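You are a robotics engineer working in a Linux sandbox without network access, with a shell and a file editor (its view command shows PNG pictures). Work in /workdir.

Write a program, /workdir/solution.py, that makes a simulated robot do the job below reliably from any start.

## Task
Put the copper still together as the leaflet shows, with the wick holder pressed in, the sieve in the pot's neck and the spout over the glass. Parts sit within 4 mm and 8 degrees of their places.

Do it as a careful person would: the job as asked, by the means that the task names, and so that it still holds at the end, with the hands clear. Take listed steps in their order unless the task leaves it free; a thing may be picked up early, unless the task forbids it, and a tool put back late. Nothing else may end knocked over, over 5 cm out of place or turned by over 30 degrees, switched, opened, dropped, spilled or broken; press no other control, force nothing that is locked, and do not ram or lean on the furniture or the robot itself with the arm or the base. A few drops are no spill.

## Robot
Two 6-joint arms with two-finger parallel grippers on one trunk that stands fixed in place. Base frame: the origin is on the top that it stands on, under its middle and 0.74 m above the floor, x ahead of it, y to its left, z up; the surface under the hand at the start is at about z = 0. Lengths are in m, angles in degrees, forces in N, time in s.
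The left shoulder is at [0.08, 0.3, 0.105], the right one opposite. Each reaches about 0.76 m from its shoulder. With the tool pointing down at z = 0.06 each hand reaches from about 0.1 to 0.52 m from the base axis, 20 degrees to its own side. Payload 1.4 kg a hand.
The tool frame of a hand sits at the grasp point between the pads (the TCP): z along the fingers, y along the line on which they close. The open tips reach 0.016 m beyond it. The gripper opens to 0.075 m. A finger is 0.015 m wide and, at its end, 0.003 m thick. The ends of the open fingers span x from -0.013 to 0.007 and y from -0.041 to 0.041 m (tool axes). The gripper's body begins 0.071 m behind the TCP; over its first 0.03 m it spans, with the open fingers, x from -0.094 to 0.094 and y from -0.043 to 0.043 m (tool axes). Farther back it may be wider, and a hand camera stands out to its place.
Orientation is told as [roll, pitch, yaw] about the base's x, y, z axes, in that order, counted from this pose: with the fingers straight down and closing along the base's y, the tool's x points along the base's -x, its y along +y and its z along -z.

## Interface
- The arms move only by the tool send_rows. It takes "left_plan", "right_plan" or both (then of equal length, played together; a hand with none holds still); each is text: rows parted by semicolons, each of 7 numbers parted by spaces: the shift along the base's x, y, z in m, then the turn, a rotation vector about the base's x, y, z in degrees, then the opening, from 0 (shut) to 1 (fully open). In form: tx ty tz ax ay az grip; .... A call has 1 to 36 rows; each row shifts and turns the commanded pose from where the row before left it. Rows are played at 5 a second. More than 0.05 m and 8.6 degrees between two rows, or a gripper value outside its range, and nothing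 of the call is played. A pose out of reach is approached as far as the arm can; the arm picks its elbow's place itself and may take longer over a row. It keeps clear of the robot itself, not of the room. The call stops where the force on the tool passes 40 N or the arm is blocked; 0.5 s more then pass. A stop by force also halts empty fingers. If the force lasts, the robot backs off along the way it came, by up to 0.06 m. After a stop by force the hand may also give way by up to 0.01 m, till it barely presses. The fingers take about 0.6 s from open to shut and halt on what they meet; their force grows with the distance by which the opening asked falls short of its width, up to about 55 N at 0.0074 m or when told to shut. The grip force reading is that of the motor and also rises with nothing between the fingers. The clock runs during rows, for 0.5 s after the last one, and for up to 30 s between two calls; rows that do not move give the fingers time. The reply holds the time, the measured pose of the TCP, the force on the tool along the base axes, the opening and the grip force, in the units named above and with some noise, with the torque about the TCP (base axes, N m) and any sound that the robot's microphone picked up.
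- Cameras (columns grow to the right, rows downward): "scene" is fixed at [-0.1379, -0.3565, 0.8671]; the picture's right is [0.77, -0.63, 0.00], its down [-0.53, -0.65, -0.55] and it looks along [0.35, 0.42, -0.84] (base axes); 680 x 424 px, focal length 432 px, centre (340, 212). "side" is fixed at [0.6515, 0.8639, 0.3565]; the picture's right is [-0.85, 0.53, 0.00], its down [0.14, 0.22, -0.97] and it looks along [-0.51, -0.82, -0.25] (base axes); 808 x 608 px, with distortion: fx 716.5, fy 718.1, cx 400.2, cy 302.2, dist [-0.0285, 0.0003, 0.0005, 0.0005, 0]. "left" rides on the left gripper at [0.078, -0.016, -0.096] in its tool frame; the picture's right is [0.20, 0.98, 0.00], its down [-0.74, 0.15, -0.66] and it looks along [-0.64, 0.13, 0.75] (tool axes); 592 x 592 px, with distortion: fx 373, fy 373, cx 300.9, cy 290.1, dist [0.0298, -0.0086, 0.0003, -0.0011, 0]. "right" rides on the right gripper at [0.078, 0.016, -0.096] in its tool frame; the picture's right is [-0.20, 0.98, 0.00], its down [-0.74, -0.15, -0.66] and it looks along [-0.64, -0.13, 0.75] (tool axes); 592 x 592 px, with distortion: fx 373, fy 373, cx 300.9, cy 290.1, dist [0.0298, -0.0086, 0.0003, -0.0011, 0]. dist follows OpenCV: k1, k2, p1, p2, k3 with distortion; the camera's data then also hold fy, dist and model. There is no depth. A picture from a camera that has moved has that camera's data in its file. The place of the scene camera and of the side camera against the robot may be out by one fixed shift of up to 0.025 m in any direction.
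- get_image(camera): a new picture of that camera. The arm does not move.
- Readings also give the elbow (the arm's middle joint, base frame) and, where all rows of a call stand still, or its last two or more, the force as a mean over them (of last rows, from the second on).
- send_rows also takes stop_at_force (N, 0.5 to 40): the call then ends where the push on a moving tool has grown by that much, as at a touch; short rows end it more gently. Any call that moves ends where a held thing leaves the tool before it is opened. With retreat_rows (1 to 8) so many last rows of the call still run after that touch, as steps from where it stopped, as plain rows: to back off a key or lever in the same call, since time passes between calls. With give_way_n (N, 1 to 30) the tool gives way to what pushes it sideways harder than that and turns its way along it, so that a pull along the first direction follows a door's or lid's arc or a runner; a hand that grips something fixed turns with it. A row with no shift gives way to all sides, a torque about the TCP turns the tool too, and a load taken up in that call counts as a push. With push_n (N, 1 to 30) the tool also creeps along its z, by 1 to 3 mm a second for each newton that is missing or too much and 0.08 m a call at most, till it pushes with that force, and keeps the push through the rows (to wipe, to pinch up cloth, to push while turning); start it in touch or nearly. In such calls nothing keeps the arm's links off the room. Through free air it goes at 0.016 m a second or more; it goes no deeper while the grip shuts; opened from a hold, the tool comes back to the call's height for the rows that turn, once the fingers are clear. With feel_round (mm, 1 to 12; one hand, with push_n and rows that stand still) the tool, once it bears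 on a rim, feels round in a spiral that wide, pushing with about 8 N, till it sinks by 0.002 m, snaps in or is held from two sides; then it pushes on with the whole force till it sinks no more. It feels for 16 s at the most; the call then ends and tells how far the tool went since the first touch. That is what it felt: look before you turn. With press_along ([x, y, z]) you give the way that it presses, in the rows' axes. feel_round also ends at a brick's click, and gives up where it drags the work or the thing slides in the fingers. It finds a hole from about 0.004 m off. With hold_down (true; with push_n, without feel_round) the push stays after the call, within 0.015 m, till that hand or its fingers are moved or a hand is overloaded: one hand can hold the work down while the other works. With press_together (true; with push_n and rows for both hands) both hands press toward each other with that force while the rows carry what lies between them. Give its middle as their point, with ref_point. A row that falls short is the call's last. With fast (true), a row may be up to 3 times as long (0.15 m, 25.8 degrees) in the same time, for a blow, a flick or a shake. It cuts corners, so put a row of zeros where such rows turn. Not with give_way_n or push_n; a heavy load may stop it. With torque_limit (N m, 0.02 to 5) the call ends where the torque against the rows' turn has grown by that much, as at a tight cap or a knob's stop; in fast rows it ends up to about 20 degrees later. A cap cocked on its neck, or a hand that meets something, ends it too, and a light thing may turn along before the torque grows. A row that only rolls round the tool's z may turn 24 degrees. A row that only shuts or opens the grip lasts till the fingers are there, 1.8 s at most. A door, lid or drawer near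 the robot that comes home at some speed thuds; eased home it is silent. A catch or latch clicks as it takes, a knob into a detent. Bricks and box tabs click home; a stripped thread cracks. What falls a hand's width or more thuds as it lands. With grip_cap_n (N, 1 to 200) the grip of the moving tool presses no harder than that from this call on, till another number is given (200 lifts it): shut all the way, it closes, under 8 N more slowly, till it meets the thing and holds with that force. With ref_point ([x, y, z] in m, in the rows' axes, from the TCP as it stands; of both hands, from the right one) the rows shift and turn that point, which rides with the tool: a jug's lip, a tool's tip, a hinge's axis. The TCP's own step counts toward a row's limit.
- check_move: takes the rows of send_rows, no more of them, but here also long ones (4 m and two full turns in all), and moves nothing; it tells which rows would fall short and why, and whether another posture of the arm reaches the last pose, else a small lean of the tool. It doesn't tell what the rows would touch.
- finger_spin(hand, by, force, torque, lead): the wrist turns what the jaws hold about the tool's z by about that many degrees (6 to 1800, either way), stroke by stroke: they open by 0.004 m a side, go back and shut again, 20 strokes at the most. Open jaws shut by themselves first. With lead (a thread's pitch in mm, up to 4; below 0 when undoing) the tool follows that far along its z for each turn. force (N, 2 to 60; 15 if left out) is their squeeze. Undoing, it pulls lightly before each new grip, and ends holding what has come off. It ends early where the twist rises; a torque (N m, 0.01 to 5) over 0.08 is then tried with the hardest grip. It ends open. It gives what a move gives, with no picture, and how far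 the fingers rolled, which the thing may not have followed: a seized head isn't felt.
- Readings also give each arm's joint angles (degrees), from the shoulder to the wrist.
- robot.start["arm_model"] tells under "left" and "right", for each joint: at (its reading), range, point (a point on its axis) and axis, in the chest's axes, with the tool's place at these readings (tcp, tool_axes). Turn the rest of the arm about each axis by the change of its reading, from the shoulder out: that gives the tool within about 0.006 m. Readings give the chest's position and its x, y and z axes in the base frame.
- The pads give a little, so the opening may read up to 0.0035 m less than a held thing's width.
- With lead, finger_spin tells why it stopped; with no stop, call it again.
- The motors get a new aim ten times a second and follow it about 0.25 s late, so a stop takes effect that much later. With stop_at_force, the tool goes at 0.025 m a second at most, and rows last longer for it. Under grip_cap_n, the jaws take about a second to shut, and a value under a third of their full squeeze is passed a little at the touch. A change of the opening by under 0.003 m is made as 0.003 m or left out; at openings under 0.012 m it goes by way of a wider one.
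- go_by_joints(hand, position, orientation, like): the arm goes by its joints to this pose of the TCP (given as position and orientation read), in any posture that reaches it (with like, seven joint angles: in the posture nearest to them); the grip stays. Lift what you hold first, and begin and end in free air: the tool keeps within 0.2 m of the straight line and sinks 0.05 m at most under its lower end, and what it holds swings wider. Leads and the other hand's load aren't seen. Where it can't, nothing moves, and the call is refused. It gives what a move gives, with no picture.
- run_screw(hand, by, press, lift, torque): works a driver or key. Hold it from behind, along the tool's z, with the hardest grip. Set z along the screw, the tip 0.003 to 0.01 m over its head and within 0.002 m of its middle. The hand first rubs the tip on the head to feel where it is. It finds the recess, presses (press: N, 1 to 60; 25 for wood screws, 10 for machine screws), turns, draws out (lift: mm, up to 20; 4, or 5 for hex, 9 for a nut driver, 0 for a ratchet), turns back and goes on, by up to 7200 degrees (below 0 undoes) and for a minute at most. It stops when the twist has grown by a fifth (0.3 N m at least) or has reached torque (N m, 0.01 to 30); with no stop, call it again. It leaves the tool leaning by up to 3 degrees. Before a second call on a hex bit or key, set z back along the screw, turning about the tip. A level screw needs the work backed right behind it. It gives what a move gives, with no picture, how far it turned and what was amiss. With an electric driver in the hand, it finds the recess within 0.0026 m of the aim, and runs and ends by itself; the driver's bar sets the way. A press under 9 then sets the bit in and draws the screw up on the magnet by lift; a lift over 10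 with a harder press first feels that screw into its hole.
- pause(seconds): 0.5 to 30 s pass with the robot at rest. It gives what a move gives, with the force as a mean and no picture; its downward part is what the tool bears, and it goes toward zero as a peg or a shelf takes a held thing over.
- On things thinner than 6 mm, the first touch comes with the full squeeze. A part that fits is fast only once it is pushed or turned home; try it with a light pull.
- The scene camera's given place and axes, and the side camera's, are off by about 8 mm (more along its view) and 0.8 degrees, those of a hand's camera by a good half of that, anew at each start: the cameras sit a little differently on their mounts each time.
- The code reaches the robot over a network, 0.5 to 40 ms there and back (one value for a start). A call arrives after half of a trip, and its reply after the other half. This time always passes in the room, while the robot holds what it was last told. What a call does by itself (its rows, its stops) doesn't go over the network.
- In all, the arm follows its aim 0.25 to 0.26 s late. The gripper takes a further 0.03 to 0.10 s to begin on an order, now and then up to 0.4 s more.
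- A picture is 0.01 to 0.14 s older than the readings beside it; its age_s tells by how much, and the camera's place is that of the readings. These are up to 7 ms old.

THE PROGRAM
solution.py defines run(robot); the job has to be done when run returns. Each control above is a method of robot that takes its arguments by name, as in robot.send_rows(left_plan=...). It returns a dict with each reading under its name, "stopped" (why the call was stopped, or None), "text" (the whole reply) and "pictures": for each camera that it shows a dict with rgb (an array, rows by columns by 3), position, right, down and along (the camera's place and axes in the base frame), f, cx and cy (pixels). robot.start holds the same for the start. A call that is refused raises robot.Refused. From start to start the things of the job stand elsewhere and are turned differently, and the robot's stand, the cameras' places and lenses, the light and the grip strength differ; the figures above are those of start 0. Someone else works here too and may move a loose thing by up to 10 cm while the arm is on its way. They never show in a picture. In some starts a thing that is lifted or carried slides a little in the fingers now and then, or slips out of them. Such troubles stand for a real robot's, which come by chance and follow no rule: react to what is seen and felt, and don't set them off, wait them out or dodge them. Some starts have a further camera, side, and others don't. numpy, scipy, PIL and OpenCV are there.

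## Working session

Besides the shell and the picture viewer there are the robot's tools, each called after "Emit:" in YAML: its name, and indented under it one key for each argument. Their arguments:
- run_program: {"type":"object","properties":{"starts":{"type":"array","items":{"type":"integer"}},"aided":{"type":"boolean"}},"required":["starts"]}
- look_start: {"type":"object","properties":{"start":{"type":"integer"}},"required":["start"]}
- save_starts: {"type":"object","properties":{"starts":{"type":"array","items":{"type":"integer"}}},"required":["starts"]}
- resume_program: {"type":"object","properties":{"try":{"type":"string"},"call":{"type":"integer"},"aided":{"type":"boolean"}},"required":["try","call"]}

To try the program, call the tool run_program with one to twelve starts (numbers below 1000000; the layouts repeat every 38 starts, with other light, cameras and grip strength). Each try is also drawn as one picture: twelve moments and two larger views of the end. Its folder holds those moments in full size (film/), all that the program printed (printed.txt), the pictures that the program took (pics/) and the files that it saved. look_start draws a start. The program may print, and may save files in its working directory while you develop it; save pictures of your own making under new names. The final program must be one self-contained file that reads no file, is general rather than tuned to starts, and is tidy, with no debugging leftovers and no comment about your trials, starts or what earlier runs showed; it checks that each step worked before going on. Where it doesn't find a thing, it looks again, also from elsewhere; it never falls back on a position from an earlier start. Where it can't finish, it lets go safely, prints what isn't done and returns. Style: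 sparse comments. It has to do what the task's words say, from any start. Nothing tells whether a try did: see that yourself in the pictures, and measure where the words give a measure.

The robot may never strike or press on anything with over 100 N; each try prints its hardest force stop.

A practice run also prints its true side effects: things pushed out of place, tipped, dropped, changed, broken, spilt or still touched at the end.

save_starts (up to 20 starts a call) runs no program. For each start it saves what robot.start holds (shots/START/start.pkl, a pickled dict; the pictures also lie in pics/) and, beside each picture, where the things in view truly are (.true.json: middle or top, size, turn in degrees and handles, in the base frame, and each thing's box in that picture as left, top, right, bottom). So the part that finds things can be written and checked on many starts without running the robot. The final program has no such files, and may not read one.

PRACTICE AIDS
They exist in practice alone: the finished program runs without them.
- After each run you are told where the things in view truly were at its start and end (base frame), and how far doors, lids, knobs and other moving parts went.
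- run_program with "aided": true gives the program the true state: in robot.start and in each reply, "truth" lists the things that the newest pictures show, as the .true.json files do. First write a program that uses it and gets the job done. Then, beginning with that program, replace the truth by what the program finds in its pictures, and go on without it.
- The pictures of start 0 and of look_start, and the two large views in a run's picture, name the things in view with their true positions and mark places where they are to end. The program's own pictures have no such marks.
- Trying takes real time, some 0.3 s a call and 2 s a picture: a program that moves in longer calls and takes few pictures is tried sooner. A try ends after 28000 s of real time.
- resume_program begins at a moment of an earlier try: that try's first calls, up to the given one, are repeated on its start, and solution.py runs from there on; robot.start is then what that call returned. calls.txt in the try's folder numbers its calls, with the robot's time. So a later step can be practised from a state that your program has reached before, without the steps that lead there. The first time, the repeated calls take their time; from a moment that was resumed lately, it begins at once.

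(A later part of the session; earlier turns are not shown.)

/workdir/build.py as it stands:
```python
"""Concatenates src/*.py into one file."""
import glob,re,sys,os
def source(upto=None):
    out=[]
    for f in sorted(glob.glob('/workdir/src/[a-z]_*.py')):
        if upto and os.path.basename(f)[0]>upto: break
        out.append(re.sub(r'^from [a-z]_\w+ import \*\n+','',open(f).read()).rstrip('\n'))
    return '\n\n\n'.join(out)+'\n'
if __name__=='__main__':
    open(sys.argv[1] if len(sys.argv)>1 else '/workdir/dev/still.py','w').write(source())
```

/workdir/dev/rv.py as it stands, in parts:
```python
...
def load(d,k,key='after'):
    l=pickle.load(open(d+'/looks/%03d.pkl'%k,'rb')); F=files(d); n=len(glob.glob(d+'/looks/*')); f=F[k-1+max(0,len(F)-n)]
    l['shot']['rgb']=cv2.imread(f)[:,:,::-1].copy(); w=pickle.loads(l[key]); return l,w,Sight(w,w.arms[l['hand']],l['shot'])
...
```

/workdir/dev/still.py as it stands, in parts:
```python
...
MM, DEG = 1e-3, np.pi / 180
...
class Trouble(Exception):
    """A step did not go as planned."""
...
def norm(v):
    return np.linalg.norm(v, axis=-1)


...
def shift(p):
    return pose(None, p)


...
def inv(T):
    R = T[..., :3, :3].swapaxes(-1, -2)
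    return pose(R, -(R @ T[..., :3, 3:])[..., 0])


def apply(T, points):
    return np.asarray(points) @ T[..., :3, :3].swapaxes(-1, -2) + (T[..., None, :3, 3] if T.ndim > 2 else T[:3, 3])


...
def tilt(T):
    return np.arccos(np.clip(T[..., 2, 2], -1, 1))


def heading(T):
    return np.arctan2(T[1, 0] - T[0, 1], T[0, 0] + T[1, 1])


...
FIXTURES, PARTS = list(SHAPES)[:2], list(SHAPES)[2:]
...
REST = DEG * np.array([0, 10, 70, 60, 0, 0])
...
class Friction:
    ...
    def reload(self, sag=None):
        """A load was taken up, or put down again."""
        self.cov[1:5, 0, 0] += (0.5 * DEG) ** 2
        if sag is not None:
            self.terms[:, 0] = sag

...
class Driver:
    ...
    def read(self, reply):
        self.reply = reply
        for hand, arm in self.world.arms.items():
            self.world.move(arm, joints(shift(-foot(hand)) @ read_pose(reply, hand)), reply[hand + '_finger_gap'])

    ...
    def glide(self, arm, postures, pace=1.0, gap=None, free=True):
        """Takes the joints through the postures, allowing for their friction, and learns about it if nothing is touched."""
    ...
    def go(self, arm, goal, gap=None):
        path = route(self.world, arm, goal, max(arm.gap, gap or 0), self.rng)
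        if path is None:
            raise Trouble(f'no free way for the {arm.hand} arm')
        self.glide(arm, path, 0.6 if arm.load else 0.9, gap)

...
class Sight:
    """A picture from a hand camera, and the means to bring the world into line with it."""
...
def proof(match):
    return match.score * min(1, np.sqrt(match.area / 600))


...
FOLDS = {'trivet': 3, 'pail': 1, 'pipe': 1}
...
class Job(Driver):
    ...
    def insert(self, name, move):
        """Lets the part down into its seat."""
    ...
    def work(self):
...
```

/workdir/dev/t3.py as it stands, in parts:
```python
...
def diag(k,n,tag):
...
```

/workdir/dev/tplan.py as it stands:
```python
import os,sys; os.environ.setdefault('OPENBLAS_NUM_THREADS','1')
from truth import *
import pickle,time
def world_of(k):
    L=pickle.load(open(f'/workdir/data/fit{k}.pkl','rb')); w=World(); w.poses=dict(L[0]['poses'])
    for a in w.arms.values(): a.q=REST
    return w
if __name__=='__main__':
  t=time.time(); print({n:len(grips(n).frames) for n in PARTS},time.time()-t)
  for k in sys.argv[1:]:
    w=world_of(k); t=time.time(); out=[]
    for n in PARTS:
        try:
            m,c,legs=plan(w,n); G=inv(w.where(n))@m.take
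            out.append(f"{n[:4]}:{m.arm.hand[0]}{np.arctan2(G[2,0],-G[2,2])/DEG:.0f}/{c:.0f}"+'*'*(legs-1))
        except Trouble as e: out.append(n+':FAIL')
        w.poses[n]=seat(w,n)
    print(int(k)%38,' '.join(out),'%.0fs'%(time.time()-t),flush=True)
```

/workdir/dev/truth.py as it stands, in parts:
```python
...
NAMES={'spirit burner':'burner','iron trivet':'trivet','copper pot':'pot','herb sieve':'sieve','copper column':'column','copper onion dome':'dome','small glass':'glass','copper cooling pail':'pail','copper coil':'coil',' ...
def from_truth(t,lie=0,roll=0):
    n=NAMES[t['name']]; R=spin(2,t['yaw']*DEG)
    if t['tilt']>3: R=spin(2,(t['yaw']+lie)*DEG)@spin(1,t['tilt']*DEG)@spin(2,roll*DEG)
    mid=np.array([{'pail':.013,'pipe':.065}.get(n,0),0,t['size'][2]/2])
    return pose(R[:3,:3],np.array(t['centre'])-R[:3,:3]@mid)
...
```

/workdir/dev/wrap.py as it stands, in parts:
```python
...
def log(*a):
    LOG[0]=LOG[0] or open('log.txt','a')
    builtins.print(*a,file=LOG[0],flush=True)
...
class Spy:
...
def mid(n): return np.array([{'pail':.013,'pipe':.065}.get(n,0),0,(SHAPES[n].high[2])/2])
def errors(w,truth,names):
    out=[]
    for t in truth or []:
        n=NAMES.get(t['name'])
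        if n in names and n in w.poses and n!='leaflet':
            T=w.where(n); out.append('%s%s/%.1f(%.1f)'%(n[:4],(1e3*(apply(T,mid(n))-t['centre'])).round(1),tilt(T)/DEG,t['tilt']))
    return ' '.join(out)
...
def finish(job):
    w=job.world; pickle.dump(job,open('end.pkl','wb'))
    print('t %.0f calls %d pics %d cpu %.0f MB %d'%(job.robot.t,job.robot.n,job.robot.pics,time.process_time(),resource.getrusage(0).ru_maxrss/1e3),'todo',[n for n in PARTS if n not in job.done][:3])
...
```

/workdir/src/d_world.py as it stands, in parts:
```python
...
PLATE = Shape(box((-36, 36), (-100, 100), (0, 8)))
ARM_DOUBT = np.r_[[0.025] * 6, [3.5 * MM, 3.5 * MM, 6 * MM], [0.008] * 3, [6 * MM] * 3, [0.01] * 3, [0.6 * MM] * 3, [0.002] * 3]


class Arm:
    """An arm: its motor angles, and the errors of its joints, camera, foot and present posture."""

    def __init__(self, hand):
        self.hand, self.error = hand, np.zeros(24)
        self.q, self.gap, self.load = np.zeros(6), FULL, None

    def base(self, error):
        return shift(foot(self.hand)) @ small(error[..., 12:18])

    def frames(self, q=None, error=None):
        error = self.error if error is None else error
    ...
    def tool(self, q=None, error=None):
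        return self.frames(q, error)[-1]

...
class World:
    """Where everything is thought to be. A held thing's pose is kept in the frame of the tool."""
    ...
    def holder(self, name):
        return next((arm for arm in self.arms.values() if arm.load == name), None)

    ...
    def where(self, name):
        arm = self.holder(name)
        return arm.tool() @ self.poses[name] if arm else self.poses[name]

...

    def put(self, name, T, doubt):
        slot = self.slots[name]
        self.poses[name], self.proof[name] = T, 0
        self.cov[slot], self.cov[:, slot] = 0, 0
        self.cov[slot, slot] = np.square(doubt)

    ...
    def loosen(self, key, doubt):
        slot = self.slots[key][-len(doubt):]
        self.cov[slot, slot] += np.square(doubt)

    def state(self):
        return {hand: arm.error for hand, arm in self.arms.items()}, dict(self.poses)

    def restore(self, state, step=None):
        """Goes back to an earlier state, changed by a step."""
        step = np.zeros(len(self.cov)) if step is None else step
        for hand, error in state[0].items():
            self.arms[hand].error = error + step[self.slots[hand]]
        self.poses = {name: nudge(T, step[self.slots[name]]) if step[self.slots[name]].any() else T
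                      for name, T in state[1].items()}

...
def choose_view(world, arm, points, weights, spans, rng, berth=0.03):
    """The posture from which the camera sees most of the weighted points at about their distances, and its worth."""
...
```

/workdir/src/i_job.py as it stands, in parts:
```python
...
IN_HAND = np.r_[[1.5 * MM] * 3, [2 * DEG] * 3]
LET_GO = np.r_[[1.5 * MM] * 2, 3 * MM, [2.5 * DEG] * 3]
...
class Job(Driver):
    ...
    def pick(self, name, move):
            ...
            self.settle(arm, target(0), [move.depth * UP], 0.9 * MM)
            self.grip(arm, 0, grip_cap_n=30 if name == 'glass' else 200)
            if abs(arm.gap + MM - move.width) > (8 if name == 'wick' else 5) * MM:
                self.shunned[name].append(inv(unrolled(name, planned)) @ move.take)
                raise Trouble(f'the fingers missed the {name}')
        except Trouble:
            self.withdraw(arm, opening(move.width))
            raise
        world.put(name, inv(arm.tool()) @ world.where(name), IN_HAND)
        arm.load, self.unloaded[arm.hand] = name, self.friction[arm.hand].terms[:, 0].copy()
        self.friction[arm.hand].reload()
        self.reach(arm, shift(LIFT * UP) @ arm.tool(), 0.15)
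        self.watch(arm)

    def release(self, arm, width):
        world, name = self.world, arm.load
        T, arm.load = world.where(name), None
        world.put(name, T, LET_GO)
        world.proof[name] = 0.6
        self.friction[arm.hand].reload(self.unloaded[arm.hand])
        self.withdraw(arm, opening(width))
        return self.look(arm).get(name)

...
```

View /workdir/start0/pics/000_scene.png

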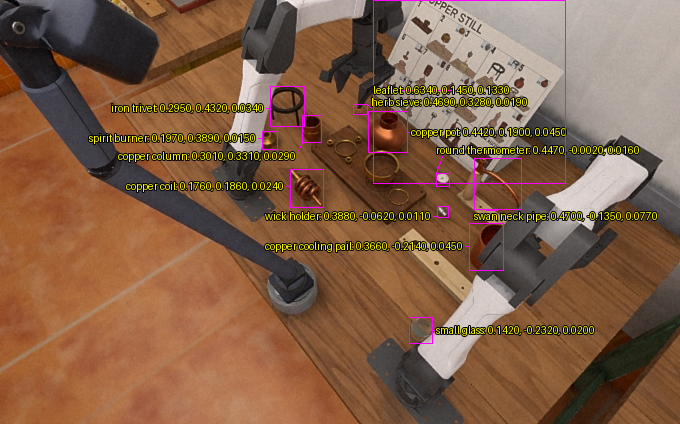

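```bash
cd /workdir/dev; cat > q3.py <<'E'
from truth import *
import pickle
np.set_printoptions(precision=2,suppress=True,linewidth=200)
E={'left':[],'right':[]}
for k in range(38,76):
    L=pickle.load(open(f'/workdir/data/fit{k}.pkl','rb'))
    for h in E: E[h].append(np.mean([l['err'] for l in L if l['hand']==h],0))
sc=np.r_[[1/DEG]*6,[1e3]*3,[1/DEG]*3,[1e3]*3,[1/DEG]*3,[1e3]*3,[1/DEG]*3]
A,B=np.array(E['left'])*sc,np.array(E['right'])*sc
print('meanL',A.mean(0)[:18]);print('meanR',B.mean(0)[:18]);print('sdL',A.std(0)[:18]);print('sdR',B.std(0)[:18])
print('corr',np.array([np.corrcoef(A[:,i],B[:,i])[0,1] for i in range(18)]))
print(np.c_[A[:,12],B[:,12]].T)
E
python3 q3.py; ls ../shots | head -50 | tr '\n' ' '; tail -3 ../tmp/l1.log
```

```text
meanL [ 0.1   0.5  -0.03  0.36 -0.09  0.61 -0.35  1.09 -2.16  0.06  0.2  -0.37  0.91 -0.28 -3.42  0.14 -0.92  0.  ]
meanR [ 0.02  0.56  0.    0.5  -0.39  0.07  0.95  0.71 -1.69  0.04 -0.09  0.37  1.48  0.07 -3.52 -0.06 -0.91  0.  ]
sdL [0.38 0.42 0.46 2.12 1.48 1.68 2.44 2.54 4.17 0.3  0.44 0.38 8.7  2.52 2.71 0.19 0.33 0.06]
sdR [0.37 0.31 0.46 2.24 1.48 2.43 2.57 2.73 4.5  0.27 0.36 0.32 9.04 2.52 2.   0.19 0.28 0.07]
corr [ 0.1  -0.1  -0.22 -0.05  0.12  0.02  0.07 -0.03 -0.03  0.   -0.12  0.13 -0.    0.12 -0.14  0.05  0.09  0.16]
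[[  1.65   0.28   0.35   4.69  -5.92   2.44  -7.43  -6.07  -0.11  -2.54   3.44  -9.1   24.11   0.97  -8.84   6.41   1.3  -12.77   6.82   3.81  -1.85  -5.13   7.36  17.08   5.    -9.54  11.8   10.11
   -6.88 -17.39  -4.78  -3.69   3.09   2.03  12.54 -12.27  13.36  10.16]
 [ -1.53   7.85   0.16  -2.21   4.68  15.75   2.05  10.01  -9.09  15.36 -11.96  -2.84   9.56   7.62   3.82   4.48  11.87  -8.33 -11.96   3.51  11.13  16.97   8.48   1.84 -11.92 -15.41  -8.99 -14.69
   13.96  -8.17  -7.62   4.22   3.06  -6.01   0.29  10.35   8.4    1.57]]
0 1 10 11 12 13 14 15 16 17 18 19 2 20 21 22 23 24 25 26 27 28 29 3 30 31 32 33 34 35 36 37 4 5 6 7 8 9 start38 qa 0.45 0.31 {'coil': (742, 713, 270, 90, array([0.1, 0.4, 0.4])), 'wick': (120, 42, 179, 90, array([-0.1, -0.4, -0.4]))} [] [] [330.1  225.16]
start39 qa 0.45 0.23 {'coil': (863, 808, 270, 91, array([-0.7,  0.6,  0. ])), 'wick': (88, 23, 180, 90, array([ 0.2, -0.2,  0. ]))} [] [] [330.57 125.25]
start40 qa 0.42 0.18 {'coil': (640, 605, 270, 90, array([-0.1, -0.2, -0.2])), 'wick': (80, -30, 180, 89, array([ 0. , -1.2, -0.4]))} [] [] [180.06 275.09]
```

```bash
cd /workdir; python3 - <<'E'
import re
p='src/d_world.py'; s=open(p).read()
old=s[s.index("ARM_DOUBT = "):s.index("\n\n\nclass Arm:")]
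new='''ARM_UNITS = np.repeat([DEG, DEG, MM, DEG, MM, DEG, MM, DEG], 3)
ARM_BIAS = ARM_UNITS * [0, 0.5, 0, 0.4, 0, 0, 0, 1, -2, 0, 0, 0, 1, 0, -3.5, 0, -0.9, 0, 0, 0, 0, 0, 0, 0]
ARM_DOUBT = ARM_UNITS * np.r_[0.5, 0.6, 0.6, 2.3, 1.7, 2.3, 3, 3, 5, 0.4, 0.5, 0.5, 10, 3, 3, 0.3, 0.4, 0.2, [0.6] * 3, [0.12] * 3]'''
s=s.replace(old,new).replace("self.hand, self.error = hand, np.zeros(24)","self.hand, self.error = hand, ARM_BIAS")
open(p,'w').write(s)
E
python3 build.py; cat >> dev/wrap.py <<'E'
class Aided(Logged):
    """Seeded with the fitted layout; loose things follow the truth."""
    def seed(s):
        k=int(os.getcwd().split('start')[-1])%38; w=s.world
        for n,T in pickle.load(open(f'/workdir/data/fit{38+k}.pkl','rb'))[0]['poses'].items():
            w.put(n,T,[.001,.001,2e-4,.002,.002,.004] if abs(T[2,2])>.999 else [.001,.001,.0007,.05,.05,.05]); w.proof[n]=.9
        w.loosen('leaflet',[.002,.002,.002,.01,.01,.01])
    def look(s,arm,*a,**k):
        w=s.world; r=s.robot; f=r.get_image; reply=f(camera=arm.hand); r.get_image=lambda camera:reply
        for t in r.truth or []:
            n=NAMES.get(t['name'])
            if n in PARTS and not w.holder(n) and (n not in w.poses or norm(apply(w.where(n),mid(n))-t['centre'])>.006 or abs(tilt(w.where(n))/DEG-t['tilt'])>12):
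                log('   TRUTH',n,errors(w,[t],[n])); w.put(n,from_truth(t,{'coil':270}.get(n,180)),[.001,.001,.0007,.05,.05,.05]); w.proof[n]=.9
        absorb=Sight.absorb; Sight.absorb=lambda x,search:absorb(x,[]); forget=w.forget
        try: return super().look(arm,*a,**k)
        finally: del r.get_image; Sight.absorb=absorb
def aided(robot,snap=None,skip=()):
    spy=Spy(robot)
    if snap: job=pickle.load(open(snap,'rb')); job.robot=spy; job.reply=robot.start
    else: job=Aided(spy)
    try:
        if not snap:
            job.seed()
            for arm in job.world.arms.values(): job.glide(arm,[DEG*np.array([0,15,70,70,0,0]),REST])
            for arm in job.world.arms.values():
                P=apply(job.world.where('board'),[[0,0,.02],[.13,0,.07],[.2,0,.02]]); 
                for sp in(.36,.22):
                    q=choose_view(job.world,arm,P,np.ones(3),np.full(3,sp),job.rng)[1]
                    if q is not None: job.go(arm,q); job.look(arm)
                job.go(arm,REST)
        job.work()
    except Exception: log(traceback.format_exc()); print(traceback.format_exc()[-400:])
    finish(job)
E
cat solution.py; cat > solution.py <<'E'
import sys; sys.path.insert(0,'/workdir/dev')
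from wrap import aided as run
E
cd dev; timeout 500 python3 tplan.py 38 39 41 43
```

```text
import sys; sys.path.insert(0,'/workdir/dev')
from wrap import survey as run
{'burner': 192, 'wick': 192, 'trivet': 279, 'pot': 57, 'sieve': 140, 'column': 144, 'dome': 83, 'glass': 144, 'pail': 288, 'coil': 41, 'pipe': 294, 'thermometer': 144} 0.3623652458190918
0 burn:l-22/5 wick:r-90/14* triv:l-7/5 pot:l-23/5 siev:l-30/6 colu:l-30/5 dome:l-60/5 glas:r22/5 pail:FAIL coil:l52/8 pipe:r-67/6 ther:l-45/7 8s
1 burn:l0/5 wick:r52/8 triv:l-23/6 pot:l-22/5 siev:l-30/6 colu:l-30/5 dome:r-60/6 glas:r22/5 pail:r-23/6 coil:r98/14* pipe:r-67/6 ther:l-45/6 2s
3 burn:r-7/6 wick:r90/13* triv:l-7/5 pot:l-22/5 siev:l-30/6 colu:l-30/5 dome:l-60/5 glas:r-45/6 pail:r-22/6 coil:r-82/7 pipe:r-52/5 ther:r-53/15* 7sTraceback (most recent call last):
  File "/workdir/dev/tplan.py", line 14, in <module>
    m,c,legs=plan(w,n); G=inv(w.where(n))@m.take
             ~~~~^^^^^
  File "/workdir/dev/still.py", line 1653, in plan
    open_points[0][0].check(open_points[0][1])
    ~~~~~~~~~~~~~~~~~~~~~~~^^^^^^^^^^^^^^^^^^^
  File "/workdir/dev/still.py", line 1580, in check
    spare[some] = np.minimum(spare[some], self.world.clearance(
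                                          ~~~~~~~~~~~~~~~~~~~~^
        arm, q[some], opening(width), [self.name], alone=True, tips=2.5))
        ^^^^^^^^^^^^^^^^^^^^^^^^^^^^^^^^^^^^^^^^^^^^^^^^^^^^^^^^^^^^^^^^
  File "/workdir/dev/still.py", line 647, in clearance
    best = (self.gaps(points[:, upper:], radii[upper:], without) * np.where(radii[upper:] < 6 * MM, tips, 1)).min(1)
            ~~~~~~~~~^^^^^^^^^^^^^^^^^^^^^^^^^^^^^^^^^^^^^^^^^^^
  File "/workdir/dev/still.py", line 630, in gaps
    for shape, T in self.obstacles(without):
                    ~~~~~~~~~~~~~~^^^^^^^^^
  File "/workdir/dev/still.py", line 617, in obstacles
    found = [(LEAFLET_ROOM if name == 'leaflet' else SHAPES[name], self.where(name))
                                                     ~~~~~~^^^^^^
KeyError: 'rack'
```

```bash
cd /workdir; cat tmp/l1.log | cut -c1-200; ps aux | grep label.py | head -2; cat solution.py; grep -n "ARM_BIAS" src/d_world.py; tail -5 dev/wrap.py
```

```text
start38 qa 0.45 0.31 {'coil': (742, 713, 270, 90, array([0.1, 0.4, 0.4])), 'wick': (120, 42, 179, 90, array([-0.1, -0.4, -0.4]))} [] [] [330.1  225.16]
start39 qa 0.45 0.23 {'coil': (863, 808, 270, 91, array([-0.7,  0.6,  0. ])), 'wick': (88, 23, 180, 90, array([ 0.2, -0.2,  0. ]))} [] [] [330.57 125.25]
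start40 qa 0.42 0.18 {'coil': (640, 605, 270, 90, array([-0.1, -0.2, -0.2])), 'wick': (80, -30, 180, 89, array([ 0. , -1.2, -0.4]))} [] [] [180.06 275.09]
start41 qa 0.42 0.27 {'coil': (732, 695, 270, 91, array([-1.1,  0. , -0. ])), 'wick': (92, 30, 180, 89, array([-0. , -0.4, -0.1]))} [] [] [330.21  24.83]
start42 qa 0.41 0.24 {'coil': (777, 772, 270, 90, array([-0. , -0.3,  0. ])), 'wick': (124, 38, 179, 90, array([-0. , -0. , -0.4]))} [] [] [279.86  74.42]
start43 qa 0.39 0.11 {'coil': (724, 706, 270, 90, array([-0.5, -0.5, -0.2])), 'wick': (88, 31, 180, 89, array([-0.6, -0.7, -0.4]))} [] [] [329.98  25.13]
start44 qa 0.41 0.22 {'coil': (254, 244, 270, 90, array([-0. , -0.2, -0.1])), 'wick': (82, 45, 180, 91, array([ 0. , -1. , -0.6]))} [] [] [329.97  24.88]
start45 qa 0.40 0.24 {'coil': (711, 688, 269, 90, array([ 0.4, -0.4,  0.5])), 'wick': (56, 11, 180, 89, array([ 0.4, -1.1,  0.6]))} [] [] [329.85 224.98]
agent     5734  0.0  0.0   4324  2668 ?        S    02:42   0:00 grep label.py
import sys; sys.path.insert(0,'/workdir/dev')
from wrap import aided as run
27:ARM_BIAS = ARM_UNITS * [0, 0.5, 0, 0.4, 0, 0, 0, 1, -2, 0, 0, 0, 1, 0, -3.5, 0, -0.9, 0, 0, 0, 0, 0, 0, 0]
35:        self.hand, self.error = hand, ARM_BIAS
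                    if q is not None: job.go(arm,q); job.look(arm)
                job.go(arm,REST)
        job.work()
    except Exception: log(traceback.format_exc()); print(traceback.format_exc()[-400:])
    finish(job)
```

Emit:
run_program:
  starts: [39,41]
  aided: true

```text
start 39: the program ran to its end; ended at 162 s after 125 calls; force stops 0; side effects: none; picture: runs/021_start39/film.png
truly, at the start (base frame, m): spirit burner middle [0.286, 0.485, 0.015], turned 22.0 degrees; iron trivet middle [0.512, 0.549, 0.034], turned 121.0 degrees; copper pot middle [0.512, 0.359, 0.045], turned -76.0 degrees; herb sieve middle [0.477, 0.07, 0.019], turned -160.0 degrees; copper column middle [0.427, 0.242, 0.029], turned -14.0 degrees; copper onion dome middle [0.075, 0.16, 0.037], turned -127.0 degrees; small glass middle [0.389, -0.361, 0.02], turned 20.0 degrees; copper cooling pail middle [0.211, -0.063, 0.045], turned 47.0 degrees; copper coil middle [0.229, -0.283, 0.025], turned -87.0 degrees; swan neck pipe middle [0.47, -0.235, 0.077], turned -90.0 degrees; round thermometer middle [0.319, -0.18, 0.016], turned -151.0 degrees; wick holder middle [0.492, -0.086, 0.011], turned 11.0 degrees; leaflet middle [0.634, 0.045, 0.133], turned -91.0 degrees
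truly, at the end (base frame, m): spirit burner middle [0.329, 0.124, 0.035], turned 15.0 degrees; iron trivet middle [0.512, 0.549, 0.034], turned 121.0 degrees; copper pot middle [0.512, 0.359, 0.045], turned -76.0 degrees; herb sieve middle [0.477, 0.07, 0.019], turned -160.0 degrees; copper column middle [0.427, 0.242, 0.029], turned -14.0 degrees; copper onion dome middle [0.075, 0.16, 0.037], turned -127.0 degrees; small glass middle [0.389, -0.361, 0.02], turned 20.0 degrees; copper cooling pail middle [0.211, -0.063, 0.045], turned 47.0 degrees; copper coil middle [0.229, -0.283, 0.025], turned -87.0 degrees; swan neck pipe middle [0.47, -0.235, 0.077], turned -90.0 degrees; round thermometer middle [0.319, -0.18, 0.016], turned -151.0 degrees; wick holder middle [0.492, -0.086, 0.011], turned 11.0 degrees
t 162 calls 125 pics 55 cpu 28 MB 179 todo ['wick', 'trivet', 'pot']

start 41: the program ran to its end; ended at 415 s after 278 calls; force stops 0; side effects: none; picture: runs/021_start41/film.png
truly, at the start (base frame, m): spirit burner middle [0.194, -0.119, 0.015], turned 178.0 degrees; iron trivet middle [0.165, 0.083, 0.034], turned -138.0 degrees; copper pot middle [0.349, 0.395, 0.045], turned -158.0 degrees; herb sieve middle [0.467, 0.107, 0.019], turned -21.0 degrees; copper column middle [0.434, 0.212, 0.029], turned 99.0 degrees; copper onion dome middle [0.316, 0.255, 0.037], turned -171.0 degrees; small glass middle [0.478, 0.004, 0.02], turned 172.0 degrees; copper cooling pail middle [0.375, -0.345, 0.045], turned -26.0 degrees; copper coil middle [0.279, -0.51, 0.024], turned 2.0 degrees; swan neck pipe middle [0.47, -0.335, 0.077], turned -90.0 degrees; round thermometer middle [0.589, -0.317, 0.016], turned 22.0 degrees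; wick holder middle [0.215, -0.252, 0.011], turned -2.0 degrees; leaflet middle [0.649, -0.05, 0.133], turned -90.0 degrees
truly, at the end (base frame, m): spirit burner middle [0.33, 0.026, 0.035], turned -179.0 degrees; iron trivet middle [0.165, 0.083, 0.034], turned -138.0 degrees; copper pot middle [0.349, 0.395, 0.045], turned -158.0 degrees; herb sieve middle [0.467, 0.107, 0.019], turned -21.0 degrees; copper column middle [0.434, 0.212, 0.029], turned 99.0 degrees; copper onion dome middle [0.287, 0.214, 0.037], turned -171.0 degrees; small glass middle [0.478, 0.004, 0.02], turned 172.0 degrees; copper cooling pail middle [0.375, -0.345, 0.045], turned -26.0 degrees; copper coil middle [0.279, -0.51, 0.024], turned 2.0 degrees; swan neck pipe middle [0.47, -0.335, 0.077], turned -90.0 degrees; round thermometer middle [0.589, -0.317, 0.016], turned 22.0 degrees; wick holder middle [0.388, 0.291, 0.011], turned 0.0 degrees
t 414 calls 278 pics 112 cpu 77 MB 179 todo ['wick', 'trivet', 'pot']
```

```bash
cd /workdir; cut -c1-220 runs/021_start39/log.txt | head -70; echo; cut -c1-220 runs/021_start41/log.txt | head -90
```

```text
  pic 1 c4 l 0.6s colu:0.20/326 wick:0.46/530 | 
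  pic 2 c6 l 0.5s wick:0.19/273 | 
  pic 3 c9 r 0.7s pail:0.00/543 | 
  pic 4 c11 r 0.6s pipe:0.44/121 wick:0.49/641 | 
ADVANCE burner call 12 t 21 cpu 3
  plan burner left w 48 d 11 seat cost 5.3 legs 1 lean 0 0 0.2s
  pick burner 
  pic 5 c15 l 0.4s burn:0.80/5916 boar:0.44/450 | burn[-0.7  0.2 -0. ]/0.0(0.0)
  pic 6 c17 l 0.2s burn:0.87/9631 pot:0.16/717 colu:0.05/143 boar:0.00/0 | burn[-0.6  0.4 -0. ]/0.0(0.0)
  pic 7 c20 l 0.2s burn:0.88/13295 boar:0.00/0 | burn[-0.6  0.4 -0. ]/0.0(0.0)
  pic 8 c24 l 0.3s burn:0.77/14607 boar:0.62/409 | burn[-0.3  0.5  0.5]/0.4(0.0)
ADVANCE burner call 24 t 36 cpu 5
  plan burner left w 47 d 0 seat cost 6.8 legs 1 lean None 1 0.1s
  insert burner 
  pic 9 c26 l 0.4s burn:0.64/14663 pail:0.36/829 boar:0.77/92522 | burn[0.4 0.5 0.1]/0.2(0.0)
  pic 10 c27 l 0.4s burn:0.62/14615 pail:0.27/1333 boar:0.79/93123 | burn[0.3 0.5 0. ]/0.2(0.0)
  pic 11 c29 l 0.4s burn:0.68/14739 pail:0.29/700 boar:0.81/98860 | burn[-0.  -0.4 -0.6]/0.4(0.0)
  pic 12 c30 l 0.4s burn:0.66/14718 pail:0.42/497 boar:0.81/98683 | burn[-0.1 -0.4 -0.6]/0.4(0.0)
  pic 13 c37 l 0.4s burn:0.73/14003 boar:0.70/104208 | burn[ 0.6  0.4 -0. ]/0.2(0.0)
  release left 
  pic 14 c40 l 0.4s burn:0.70/10103 pail:0.48/2181 boar:0.82/85189 wick:0.50/499 | burn[0.7 0.8 0.3]/0.5(0.0)
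ADVANCE burner call 40 t 54 cpu 7
ADVANCE wick call 40 t 54 cpu 7
  plan wick right w 22 d 11 seat cost 7.8 legs 1 lean 37 52 0.1s
  pick wick 
  pic 15 c43 r 0.5s wick:0.54/1314 | burn[ 0.8  0.8 -0.2]/0.1(0.0) wick[ 0.4 -0.3 -0. ]/89.5(90.0)
  pic 16 c45 r 0.3s wick:0.06/2101 | burn[ 0.8  0.8 -0.2]/0.1(0.0)
!! the wick has gone
ADVANCE wick call 45 t 63 cpu 8
   TRUTH wick 
  pic 17 c47 r 0.4s burn:0.00/0 wick:0.52/580 | burn[ 0.8  0.8 -0.2]/0.1(0.0) wick[-0.  -0.2  0.1]/89.8(90.0)
  plan wick right w 22 d 11 seat cost 7.8 legs 1 lean 37 52 0.1s
  pick wick 
  pic 18 c49 r 0.4s wick:0.55/1316 | burn[ 0.8  0.8 -0.2]/0.1(0.0) wick[ 0.  -0.4  0.2]/89.7(90.0)
  pic 19 c51 r 0.3s wick:0.07/2084 | burn[ 0.8  0.8 -0.2]/0.1(0.0)
!! the wick has gone
ADVANCE wick call 51 t 70 cpu 10
   TRUTH wick 
  pic 20 c53 r 0.5s burn:0.00/0 wick:0.55/711 | burn[ 0.7  0.8 -0.2]/0.1(0.0) wick[ 0.1 -0.3  0. ]/89.9(90.0)
  plan wick right w 22 d 11 seat cost 7.8 legs 1 lean 37 52 0.1s
  pick wick 
  pic 21 c55 r 0.4s wick:0.54/1300 | burn[ 0.7  0.8 -0.2]/0.1(0.0) wick[ 0.1 -0.2  0.1]/89.8(90.0)
  pic 22 c57 r 0.3s wick:0.08/2266 | burn[ 0.7  0.8 -0.2]/0.1(0.0)
!! the wick has gone
ADVANCE wick call 57 t 77 cpu 11
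   TRUTH wick 
  pic 23 c59 r 0.4s burn:0.00/0 ther:0.08/129 wick:0.52/525 | burn[ 0.7  0.8 -0.2]/0.1(0.0) wick[ 0.  -0.3  0. ]/89.9(90.0)
  plan wick right w 22 d 11 seat cost 7.8 legs 1 lean 37 52 0.1s
  pick wick 
  pic 24 c61 r 0.4s wick:0.54/1367 | burn[ 0.7  0.8 -0.2]/0.1(0.0) wick[ 0.1 -0.2  0. ]/89.9(90.0)
  pic 25 c63 r 0.3s wick:0.06/2117 | burn[ 0.7  0.8 -0.2]/0.1(0.0)
!! the wick has gone
ADVANCE wick call 63 t 84 cpu 13
   TRUTH wick 
  pic 26 c65 r 0.4s burn:0.00/0 wick:0.48/487 | burn[ 0.7  0.8 -0.2]/0.1(0.0) wick[ 0.  -0.3  0. ]/89.9(90.0)
  plan wick right w 22 d 11 seat cost 7.8 legs 1 lean 37 52 0.1s
  pick wick 
  pic 27 c67 r 0.3s wick:0.47/1279 | burn[ 0.7  0.8 -0.2]/0.1(0.0) wick[ 0.1 -0.2  0.1]/89.8(90.0)
  pic 28 c69 r 0.3s wick:0.07/2118 | burn[ 0.7  0.8 -0.2]/0.1(0.0)
!! the wick has gone
ADVANCE wick call 69 t 92 cpu 14
   TRUTH wick 
  pic 29 c71 r 0.4s burn:0.61/810 wick:0.47/521 | burn[ 0.7  0.8 -0.2]/0.1(0.0) wick[-0.  -0.1  0. ]/89.9(90.0)
  plan wick right w 22 d 11 seat cost 7.8 legs 1 lean 37 52 0.1s
  pick wick 
  pic 30 c73 r 0.3s wick:0.42/1351 | burn[ 0.7  0.8 -0.2]/0.1(0.0) wick[-0.  -0.1  0. ]/90.0(90.0)
  pic 31 c75 r 0.3s wick:0.07/2055 | burn[ 0.7  0.8 -0.2]/0.1(0.0)
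!! the wick has gone
ADVANCE wick call 75 t 98 cpu 16
   TRUTH wick 

  pic 1 c4 l 0.6s  | 
  pic 2 c6 l 0.4s ther:0.39/158 | 
  pic 3 c9 r 0.6s colu:0.03/114 | 
  pic 4 c11 r 0.4s  | 
ADVANCE burner call 12 t 21 cpu 3
  plan burner right w 48 d 11 seat cost 5.6 legs 1 lean 8 8 0.3s
  pick burner 
  pic 5 c15 r 0.4s burn:0.85/5998 pot:0.06/247 boar:0.90/46776 | burn[ 0.3 -0.4  0. ]/0.0(0.0)
  pic 6 c17 r 0.4s burn:0.88/9848 triv:0.47/1560 siev:0.05/146 boar:0.89/47835 | burn[ 0.1 -0.4  0. ]/0.0(0.0)
  pic 7 c20 r 0.4s burn:0.89/13706 triv:0.42/650 boar:0.75/34375 | burn[-0.  -0.3  0. ]/0.0(0.0)
  pic 8 c24 r 0.4s burn:0.87/14292 boar:0.81/46564 | burn[-0.2  0.  -0.7]/0.4(0.0)
ADVANCE burner call 24 t 36 cpu 5
  plan burner right w 47 d 0 seat cost 7.3 legs 1 lean None 7 0.1s
  insert burner 
  pic 9 c26 r 0.5s burn:0.70/14850 boar:0.71/91131 | burn[-0.  -0.6  0.2]/0.2(1.0)
  pic 10 c27 r 0.4s burn:0.72/13916 boar:0.74/85371 | burn[ 0.3 -0.3  0.2]/0.4(0.0)
  pic 11 c29 r 0.4s burn:0.62/15235 boar:0.00/0 | burn[ 0.4 -0.4 -0. ]/0.2(1.0)
  pic 12 c30 r 0.3s burn:0.64/14211 boar:0.00/0 | burn[ 0.3 -0.5  0.1]/0.3(1.0)
  pic 13 c36 r 0.3s burn:0.65/13872 boar:0.00/0 | burn[-0.4 -0.6  0.2]/0.2(0.0)
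  pic 14 c37 r 0.4s burn:0.70/13604 dome:0.06/146 boar:0.00/0 | burn[-0.1 -1.2 -2.5]/6.7(0.0)
  release right 
  pic 15 c40 r 0.5s burn:0.74/9336 boar:0.81/79395 | burn[-0.5 -1.8  0.1]/4.3(0.0)
ADVANCE burner call 40 t 53 cpu 8
  plan burner left w 48 d 11 seat cost 6.0 legs 1 lean 4 0 0.2s
  pick burner 
  pic 16 c43 l 0.5s burn:0.75/7687 boar:0.87/73298 wick:0.42/371 | burn[-0.1 -1.3 -0.6]/3.1(0.0)
  pic 17 c45 l 0.4s burn:0.75/10400 boar:0.89/91881 wick:0.43/359 | burn[-0.1 -1.2 -0.5]/2.4(0.0)
  pic 18 c48 l 0.4s burn:0.75/14709 boar:0.85/106047 | burn[-0.1 -1.1 -0.3]/1.7(0.0)
  pic 19 c52 l 0.4s burn:0.71/15187 boar:0.79/98895 | burn[-0.2  0.1  0.3]/0.5(1.0)
ADVANCE burner call 52 t 72 cpu 10
  plan burner left w 47 d 0 seat cost 6.9 legs 1 lean None 1 0.1s
  insert burner 
  pic 20 c54 l 0.3s burn:0.67/16038 boar:0.84/99613 | burn[0.1 0.1 0.3]/0.3(0.0)
  pic 21 c55 l 0.3s burn:0.65/16151 boar:0.83/96922 | burn[0.1 0.2 0.3]/0.4(0.0)
  pic 22 c57 l 0.4s burn:0.68/16180 triv:0.48/235 boar:0.82/101952 | burn[0.6 0.5 0.4]/0.3(0.0)
  pic 23 c58 l 0.4s burn:0.70/15037 triv:0.45/235 boar:0.80/103560 | burn[0.6 0.5 0.5]/0.3(0.0)
  pic 24 c63 l 0.4s burn:0.67/16116 boar:0.81/111191 | burn[-0.  -0.2  0.1]/0.1(0.0)
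  pic 25 c64 l 0.4s burn:0.68/14775 boar:0.82/111890 | burn[ 0.  -0.  -2.6]/7.9(0.0)
  release left 
  pic 26 c67 l 0.4s burn:0.70/11403 glas:0.20/460 boar:0.87/92440 | burn[ 0.5  1.6 -0.2]/5.4(0.0)
ADVANCE burner call 67 t 85 cpu 13
  plan burner left w 48 d 11 seat cost 6.3 legs 1 lean 5 8 0.3s
  pick burner 
  pic 27 c69 l 0.5s burn:0.52/7341 ther:0.26/110 boar:0.87/69539 wick:0.34/251 | burn[ 0.5  1.4 -0.1]/4.8(0.0)
  pic 28 c71 l 0.4s burn:0.64/10647 boar:0.87/88300 | burn[ 0.4  1.2 -0.2]/4.0(0.0)
  pic 29 c74 l 0.4s burn:0.66/14285 boar:0.83/102900 | burn[ 0.3  1.1 -0.2]/3.3(0.0)
  pic 30 c79 l 0.5s burn:0.70/15565 boar:0.79/99710 | burn[0.2 0.3 0.3]/0.7(1.0)
ADVANCE burner call 79 t 99 cpu 15
  plan burner left w 47 d 0 seat cost 7.4 legs 1 lean None 6 0.1s
  insert burner 
  pic 31 c81 l 0.5s burn:0.67/16395 boar:0.78/101302 | burn[ 0.5 -0.  -0.3]/0.4(0.0)
  pic 32 c82 l 0.5s burn:0.69/16176 boar:0.83/102066 | burn[ 0.5 -0.1 -0.3]/0.5(0.0)
  pic 33 c84 l 0.4s burn:0.68/16355 boar:0.79/103340 | burn[-0.1 -0.4  0.2]/0.4(0.0)
  pic 34 c85 l 0.5s burn:0.66/16799 boar:0.81/104017 | burn[-0.1 -0.3  0.3]/0.4(0.0)
  pic 35 c89 l 0.5s burn:0.76/14623 boar:0.75/110347 | burn[ 0.4 -1.  -0.3]/0.2(0.0)
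  release left 
  pic 36 c92 l 0.5s burn:0.64/11093 boar:0.88/91446 | burn[ 0.3 -0.5  0.2]/0.8(0.0)
ADVANCE burner call 92 t 111 cpu 18
ADVANCE wick call 92 t 111 cpu 18
  plan wick right w 22 d 11 lay cost 12.5 legs 2 lean 1 0 4.4s
  pick wick 
  pic 37 c95 r 0.4s burn:0.00/0 leaf:0.26/689 wick:0.48/1380 | burn[ 0.2 -0.7 -0.2]/0.1(0.0) wick[-0.1 -0.6 -0.1]/88.9(90.0)
  pic 38 c97 r 0.3s pail:0.20/777 wick:0.55/2449 | burn[ 0.3 -0.7 -0.2]/0.1(0.0) wick[-0.2 -0.7 -0. ]/88.6(90.0)
  pic 39 c100 r 0.3s wick:0.58/3415 | burn[ 0.3 -0.7 -0.2]/0.1(0.0) wick[-0.2 -0.7 -0.1]/88.5(90.0)
  pic 40 c105 r 0.3s wick:0.52/3678 | burn[ 0.3 -0.7 -0.2]/0.1(0.0) wick[-0.9 -1.   0.4]/88.5(90.0)
  pic 41 c106 r 0.3s wick:0.50/3468 | burn[ 0.3 -0.7 -0.2]/0.1(0.0) wick[-1.9 -0.8  1.6]/87.5(90.0)
ADVANCE wick call 106 t 132 cpu 24
  pic 42 c108 l 0.4s wick:0.00/33 | burn[ 0.3 -0.7 -0.2]/0.1(0.0) wick[-1.4 -0.8  0.9]/87.6(90.0)
  pic 43 c110 l 0.3s pail:0.01/175 wick:0.10/350 | burn[ 0.3 -0.7 -0.2]/0.1(0.0) wick[-1.2 -1.   1. ]/87.6(90.0)
  pic 44 c112 l 0.3s coil:0.00/227 wick:0.00/102 | burn[ 0.3 -0.7 -0.2]/0.1(0.0) wick[-1.  -0.9  1.1]/87.6(90.0)
   TRUTH coil 
  pic 45 c114 l 0.3s ther:0.43/312 wick:0.32/552 | burn[ 0.3 -0.7 -0.2]/0.1(0.0) wick[-1.7 -0.8  1.3]/87.7(90.0)
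  pic 46 c116 l 0.4s wick:0.18/390 | burn[ 0.3 -0.7 -0.2]/0.1(0.0) wick[-1.6 -0.7  1.4]/87.8(90.0)
  pic 47 c118 l 0.3s wick:0.00/79 | burn[ 0.3 -0.7 -0.2]/0.1(0.0) wick[-1.4 -0.6  1.6]/87.9(90.0)
  pic 48 c120 l 0.3s wick:0.20/418 | burn[ 0.3 -0.7 -0.2]/0.1(0.0) wick[-1.3 -0.6  0.7]/87.9(91.0)
  pic 49 c122 l 0.3s wick:0.19/341 | burn[ 0.3 -0.7 -0.2]/0.1(0.0) wick[-1.2 -0.6  0.8]/87.9(91.0)
  pic 50 c124 l 0.3s pail:0.50/7086 wick:0.10/94 | burn[ 0.3 -0.7 -0.2]/0.1(0.0) wick[-1.  -0.6  0.9]/87.9(91.0)
  pic 51 c126 l 0.3s wick:0.02/50 | burn[ 0.3 -0.7 -0.2]/0.1(0.0) wick[-0.9 -0.5  1. ]/88.0(91.0)
  plan wick right w 20 d 0 lay cost 13.4 legs 2 lean None 1 4.6s
  lay wick 
  pic 52 c129 r 0.3s pail:0.09/182 wick:0.31/3852 | burn[ 0.3 -0.7 -0.2]/0.1(0.0) wick[-0.   0.5 -0.1]/89.9(92.0)
  pic 53 c130 r 0.3s pail:0.09/157 wick:0.33/3535 | burn[ 0.3 -0.7 -0.2]/0.1(0.0) wick[-0.1  0.5  0.1]/89.9(92.0)
!! the wick is not in the hand
ADVANCE wick call 130 t 177 cpu 34
   TRUTH wick 
  pic 54 c132 l 0.4s burn:0.30/2389 pail:0.33/318 pipe:0.50/950 wick:0.18/466 | burn[ 0.3 -0.7 -0.2]/0.1(0.0) wick[-0. -0. -0.]/92.0(92.0)
  plan wick right w 22 d 11 seat cost 5.7 legs 1 lean 32 60 0.2s
  pick wick 
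   TRUTH wick wick[ 28. 174.  24.]/92.0(90.0)
  pic 55 c135 r 0.3s wick:0.45/1078 | burn[ 0.3 -0.6 -0.2]/0.1(0.0) wick[-0.1 -0.4  0.1]/90.0(90.0)
```

```bash
cd /workdir/dev; python3 rv.py 021_start39 15,16 both wick 50; cp ../tmp/a.jpg ../tmp/b.jpg; python3 rv.py 021_start41 13,14,39,52 both; 
```

```text
(no output)
```

View /workdir/tmp/b.jpg

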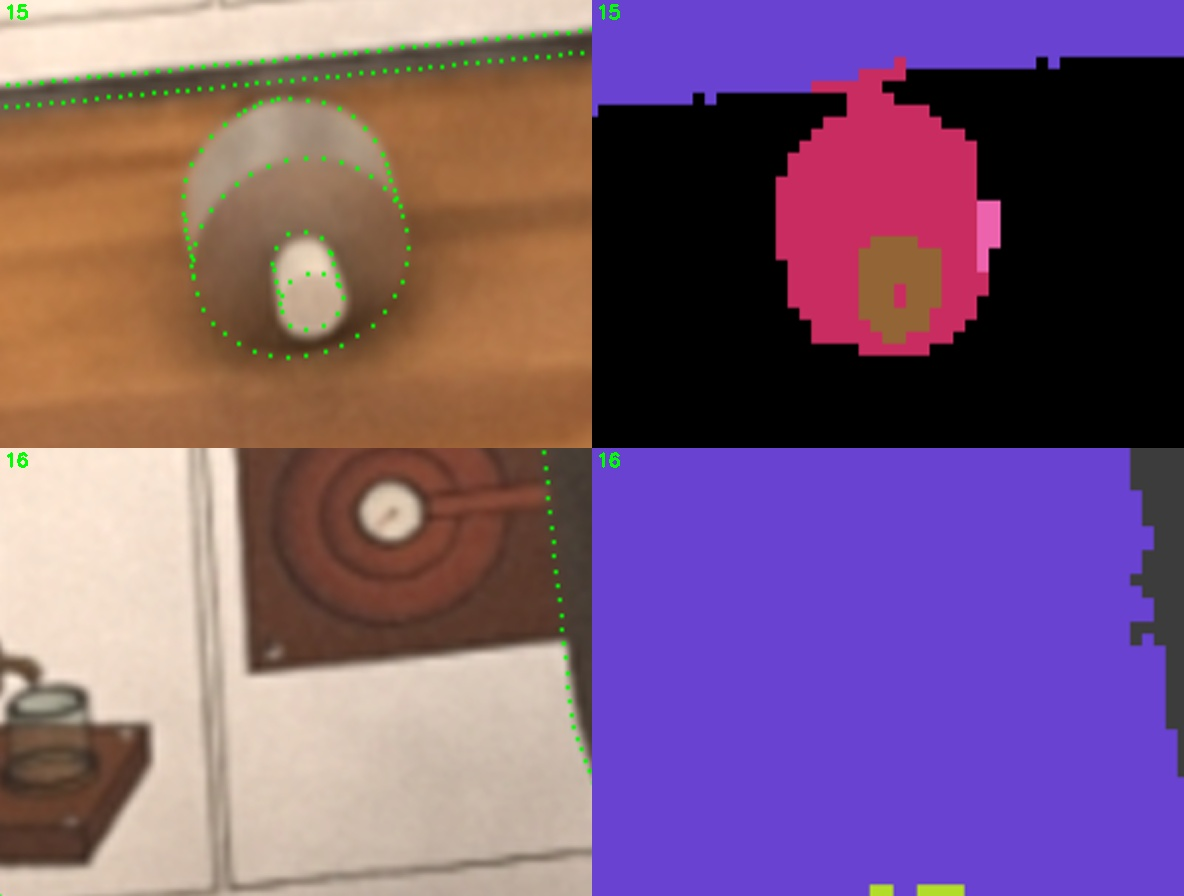

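View /workdir/tmp/a.jpg

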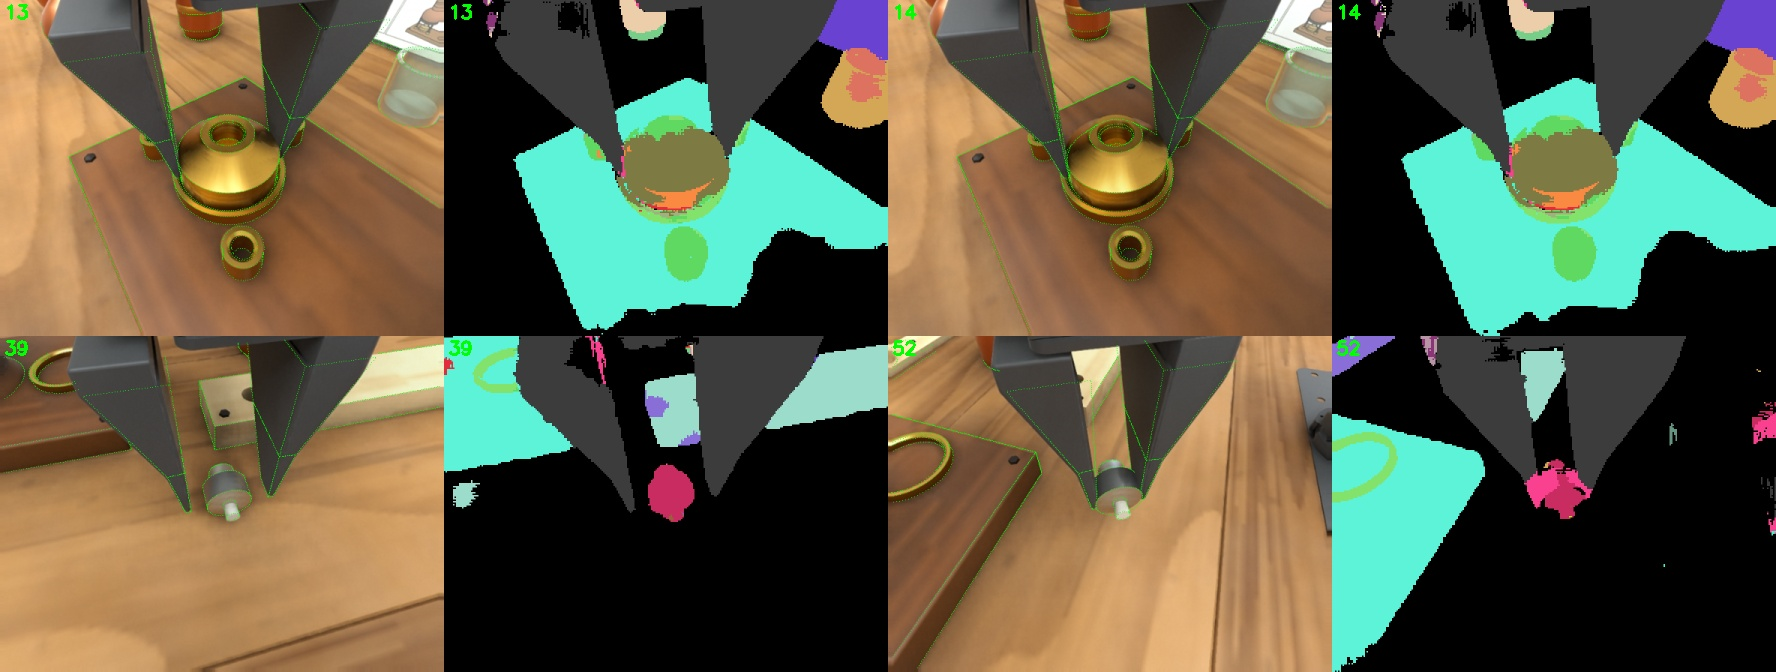

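```bash
cd /workdir; python3 - <<'E'
p='dev/wrap.py'; s=open(p).read()
a=s.index("    def look(s,arm,*a,**k):\n        w=s.world; r=s.robot; f=r.get_image"); b=s.index("def aided(")
s=s[:a]+'''    def look(s,arm,*a,**k):
        w=s.world; r=s.robot; f=r.get_image; reply=f(camera=arm.hand); r.get_image=lambda camera:reply
        for t in r.truth or []:
            n=NAMES.get(t['name'])
            if n not in PARTS: continue
            off=9 if n not in w.poses else norm(apply(w.where(n),mid(n))-t['centre'])
            if w.holder(n):
                if off>.02:
                    log('   DROPPED',n,errors(w,[t],[n])); w.holder(n).load=None; del w.poses[n]; off=9
                else: w.loosen(n,IN_HAND*(.2+off/.002))
            if not w.holder(n) and (off>.008 or abs(tilt(w.where(n))/DEG-t['tilt'])>15):
                log('   TRUTH',n,errors(w,[t],[n])); T=from_truth(t,{'coil':270}.get(n,180))
                if n in w.poses and abs(tilt(w.where(n))/DEG-t['tilt'])<3 and n not in FOLDS and t['tilt']>3: T=shift(t['centre']-apply(w.where(n),mid(n)))@w.where(n)
                w.put(n,T,[.001,.001,.0007,.05,.05,.05])
            elif off>.0015 and not w.holder(n): w.loosen(n,LET_GO*.5)
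            measure(w,n,t); w.proof[n]=.9
        absorb=Sight.absorb; Sight.absorb=lambda x,search:absorb(x,[]); forget=World.forget; World.forget=lambda *a:0; done=s.done
        try: return super().look(arm,*a,**k)
        finally: del r.get_image; Sight.absorb=absorb; World.forget=forget; s.done=done
    def watch(s,arm,doubt=0.25*IN_HAND):
        n=arm.load; s.world.loosen(n,doubt); s.look(arm)
        if not arm.load: s.friction[arm.hand].reload(s.unloaded[arm.hand]); raise Trouble(f'the {n} is not in the hand')
def measure(w,n,t):
    """Kalman update with the true centre, tilt and heading."""
    up=t['tilt']<4; a=w.holder(n)
    def h():
        T=w.where(n); v=list(apply(T,mid(n))-t['centre'])+(list(T[:2,2]) if up else [tilt(T)-t['tilt']*DEG])
        if n in FOLDS and up:
            per=2*np.pi/FOLDS[n]; v.append((heading(T)-t['yaw']*DEG+per/2)%per-per/2)
        return np.array(v)
    sd=np.r_[[.0007]*3,[max(t['tilt'],.7)*DEG]*2 if up else [.8*DEG],[1*DEG]*(n in FOLDS and up)]
    st=w.state(); h0=h(); idx=np.r_[w.slots[n],w.slots[a.hand] if a else []].astype(int); J=np.zeros((len(h0),len(w.cov)))
    for i in idx:
        x=np.zeros(len(w.cov)); x[i]=1e-6; w.restore(st,x); J[:,i]=(h()-h0)/1e-6
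    K=w.cov@J.T@np.linalg.inv(J@w.cov@J.T+np.diag(sd**2)); w.restore(st,-K@h0); c=w.cov-K@J@w.cov; w.cov=(c+c.T)/2
'''+s[b:]
open(p,'w').write(s)
p='src/i_job.py'; s=open(p).read()
s=s.replace("        world.put(name, inv(arm.tool()) @ world.where(name), IN_HAND)\n","        world.put(name, inv(arm.tool()) @ world.where(name), IN_HAND, 1)\n")
s=s.replace("        world.put(name, T, LET_GO)\n        world.proof[name] = 0.6\n","        world.put(name, T, LET_GO, 0.6)\n")
open(p,'w').write(s)
p='src/d_world.py'; s=open(p).read()
s=s.replace("    def put(self, name, T, doubt):\n        slot = self.slots[name]\n        self.poses[name], self.proof[name] = T, 0","    def put(self, name, T, doubt, proof=0):\n        slot = self.slots[name]\n        self.poses[name], self.proof[name] = T, proof")
open(p,'w').write(s)
E
python3 build.py; tail -1 tmp/l1.log | cut -c1-20
```

```text
start56 qa 0.42 0.23
```

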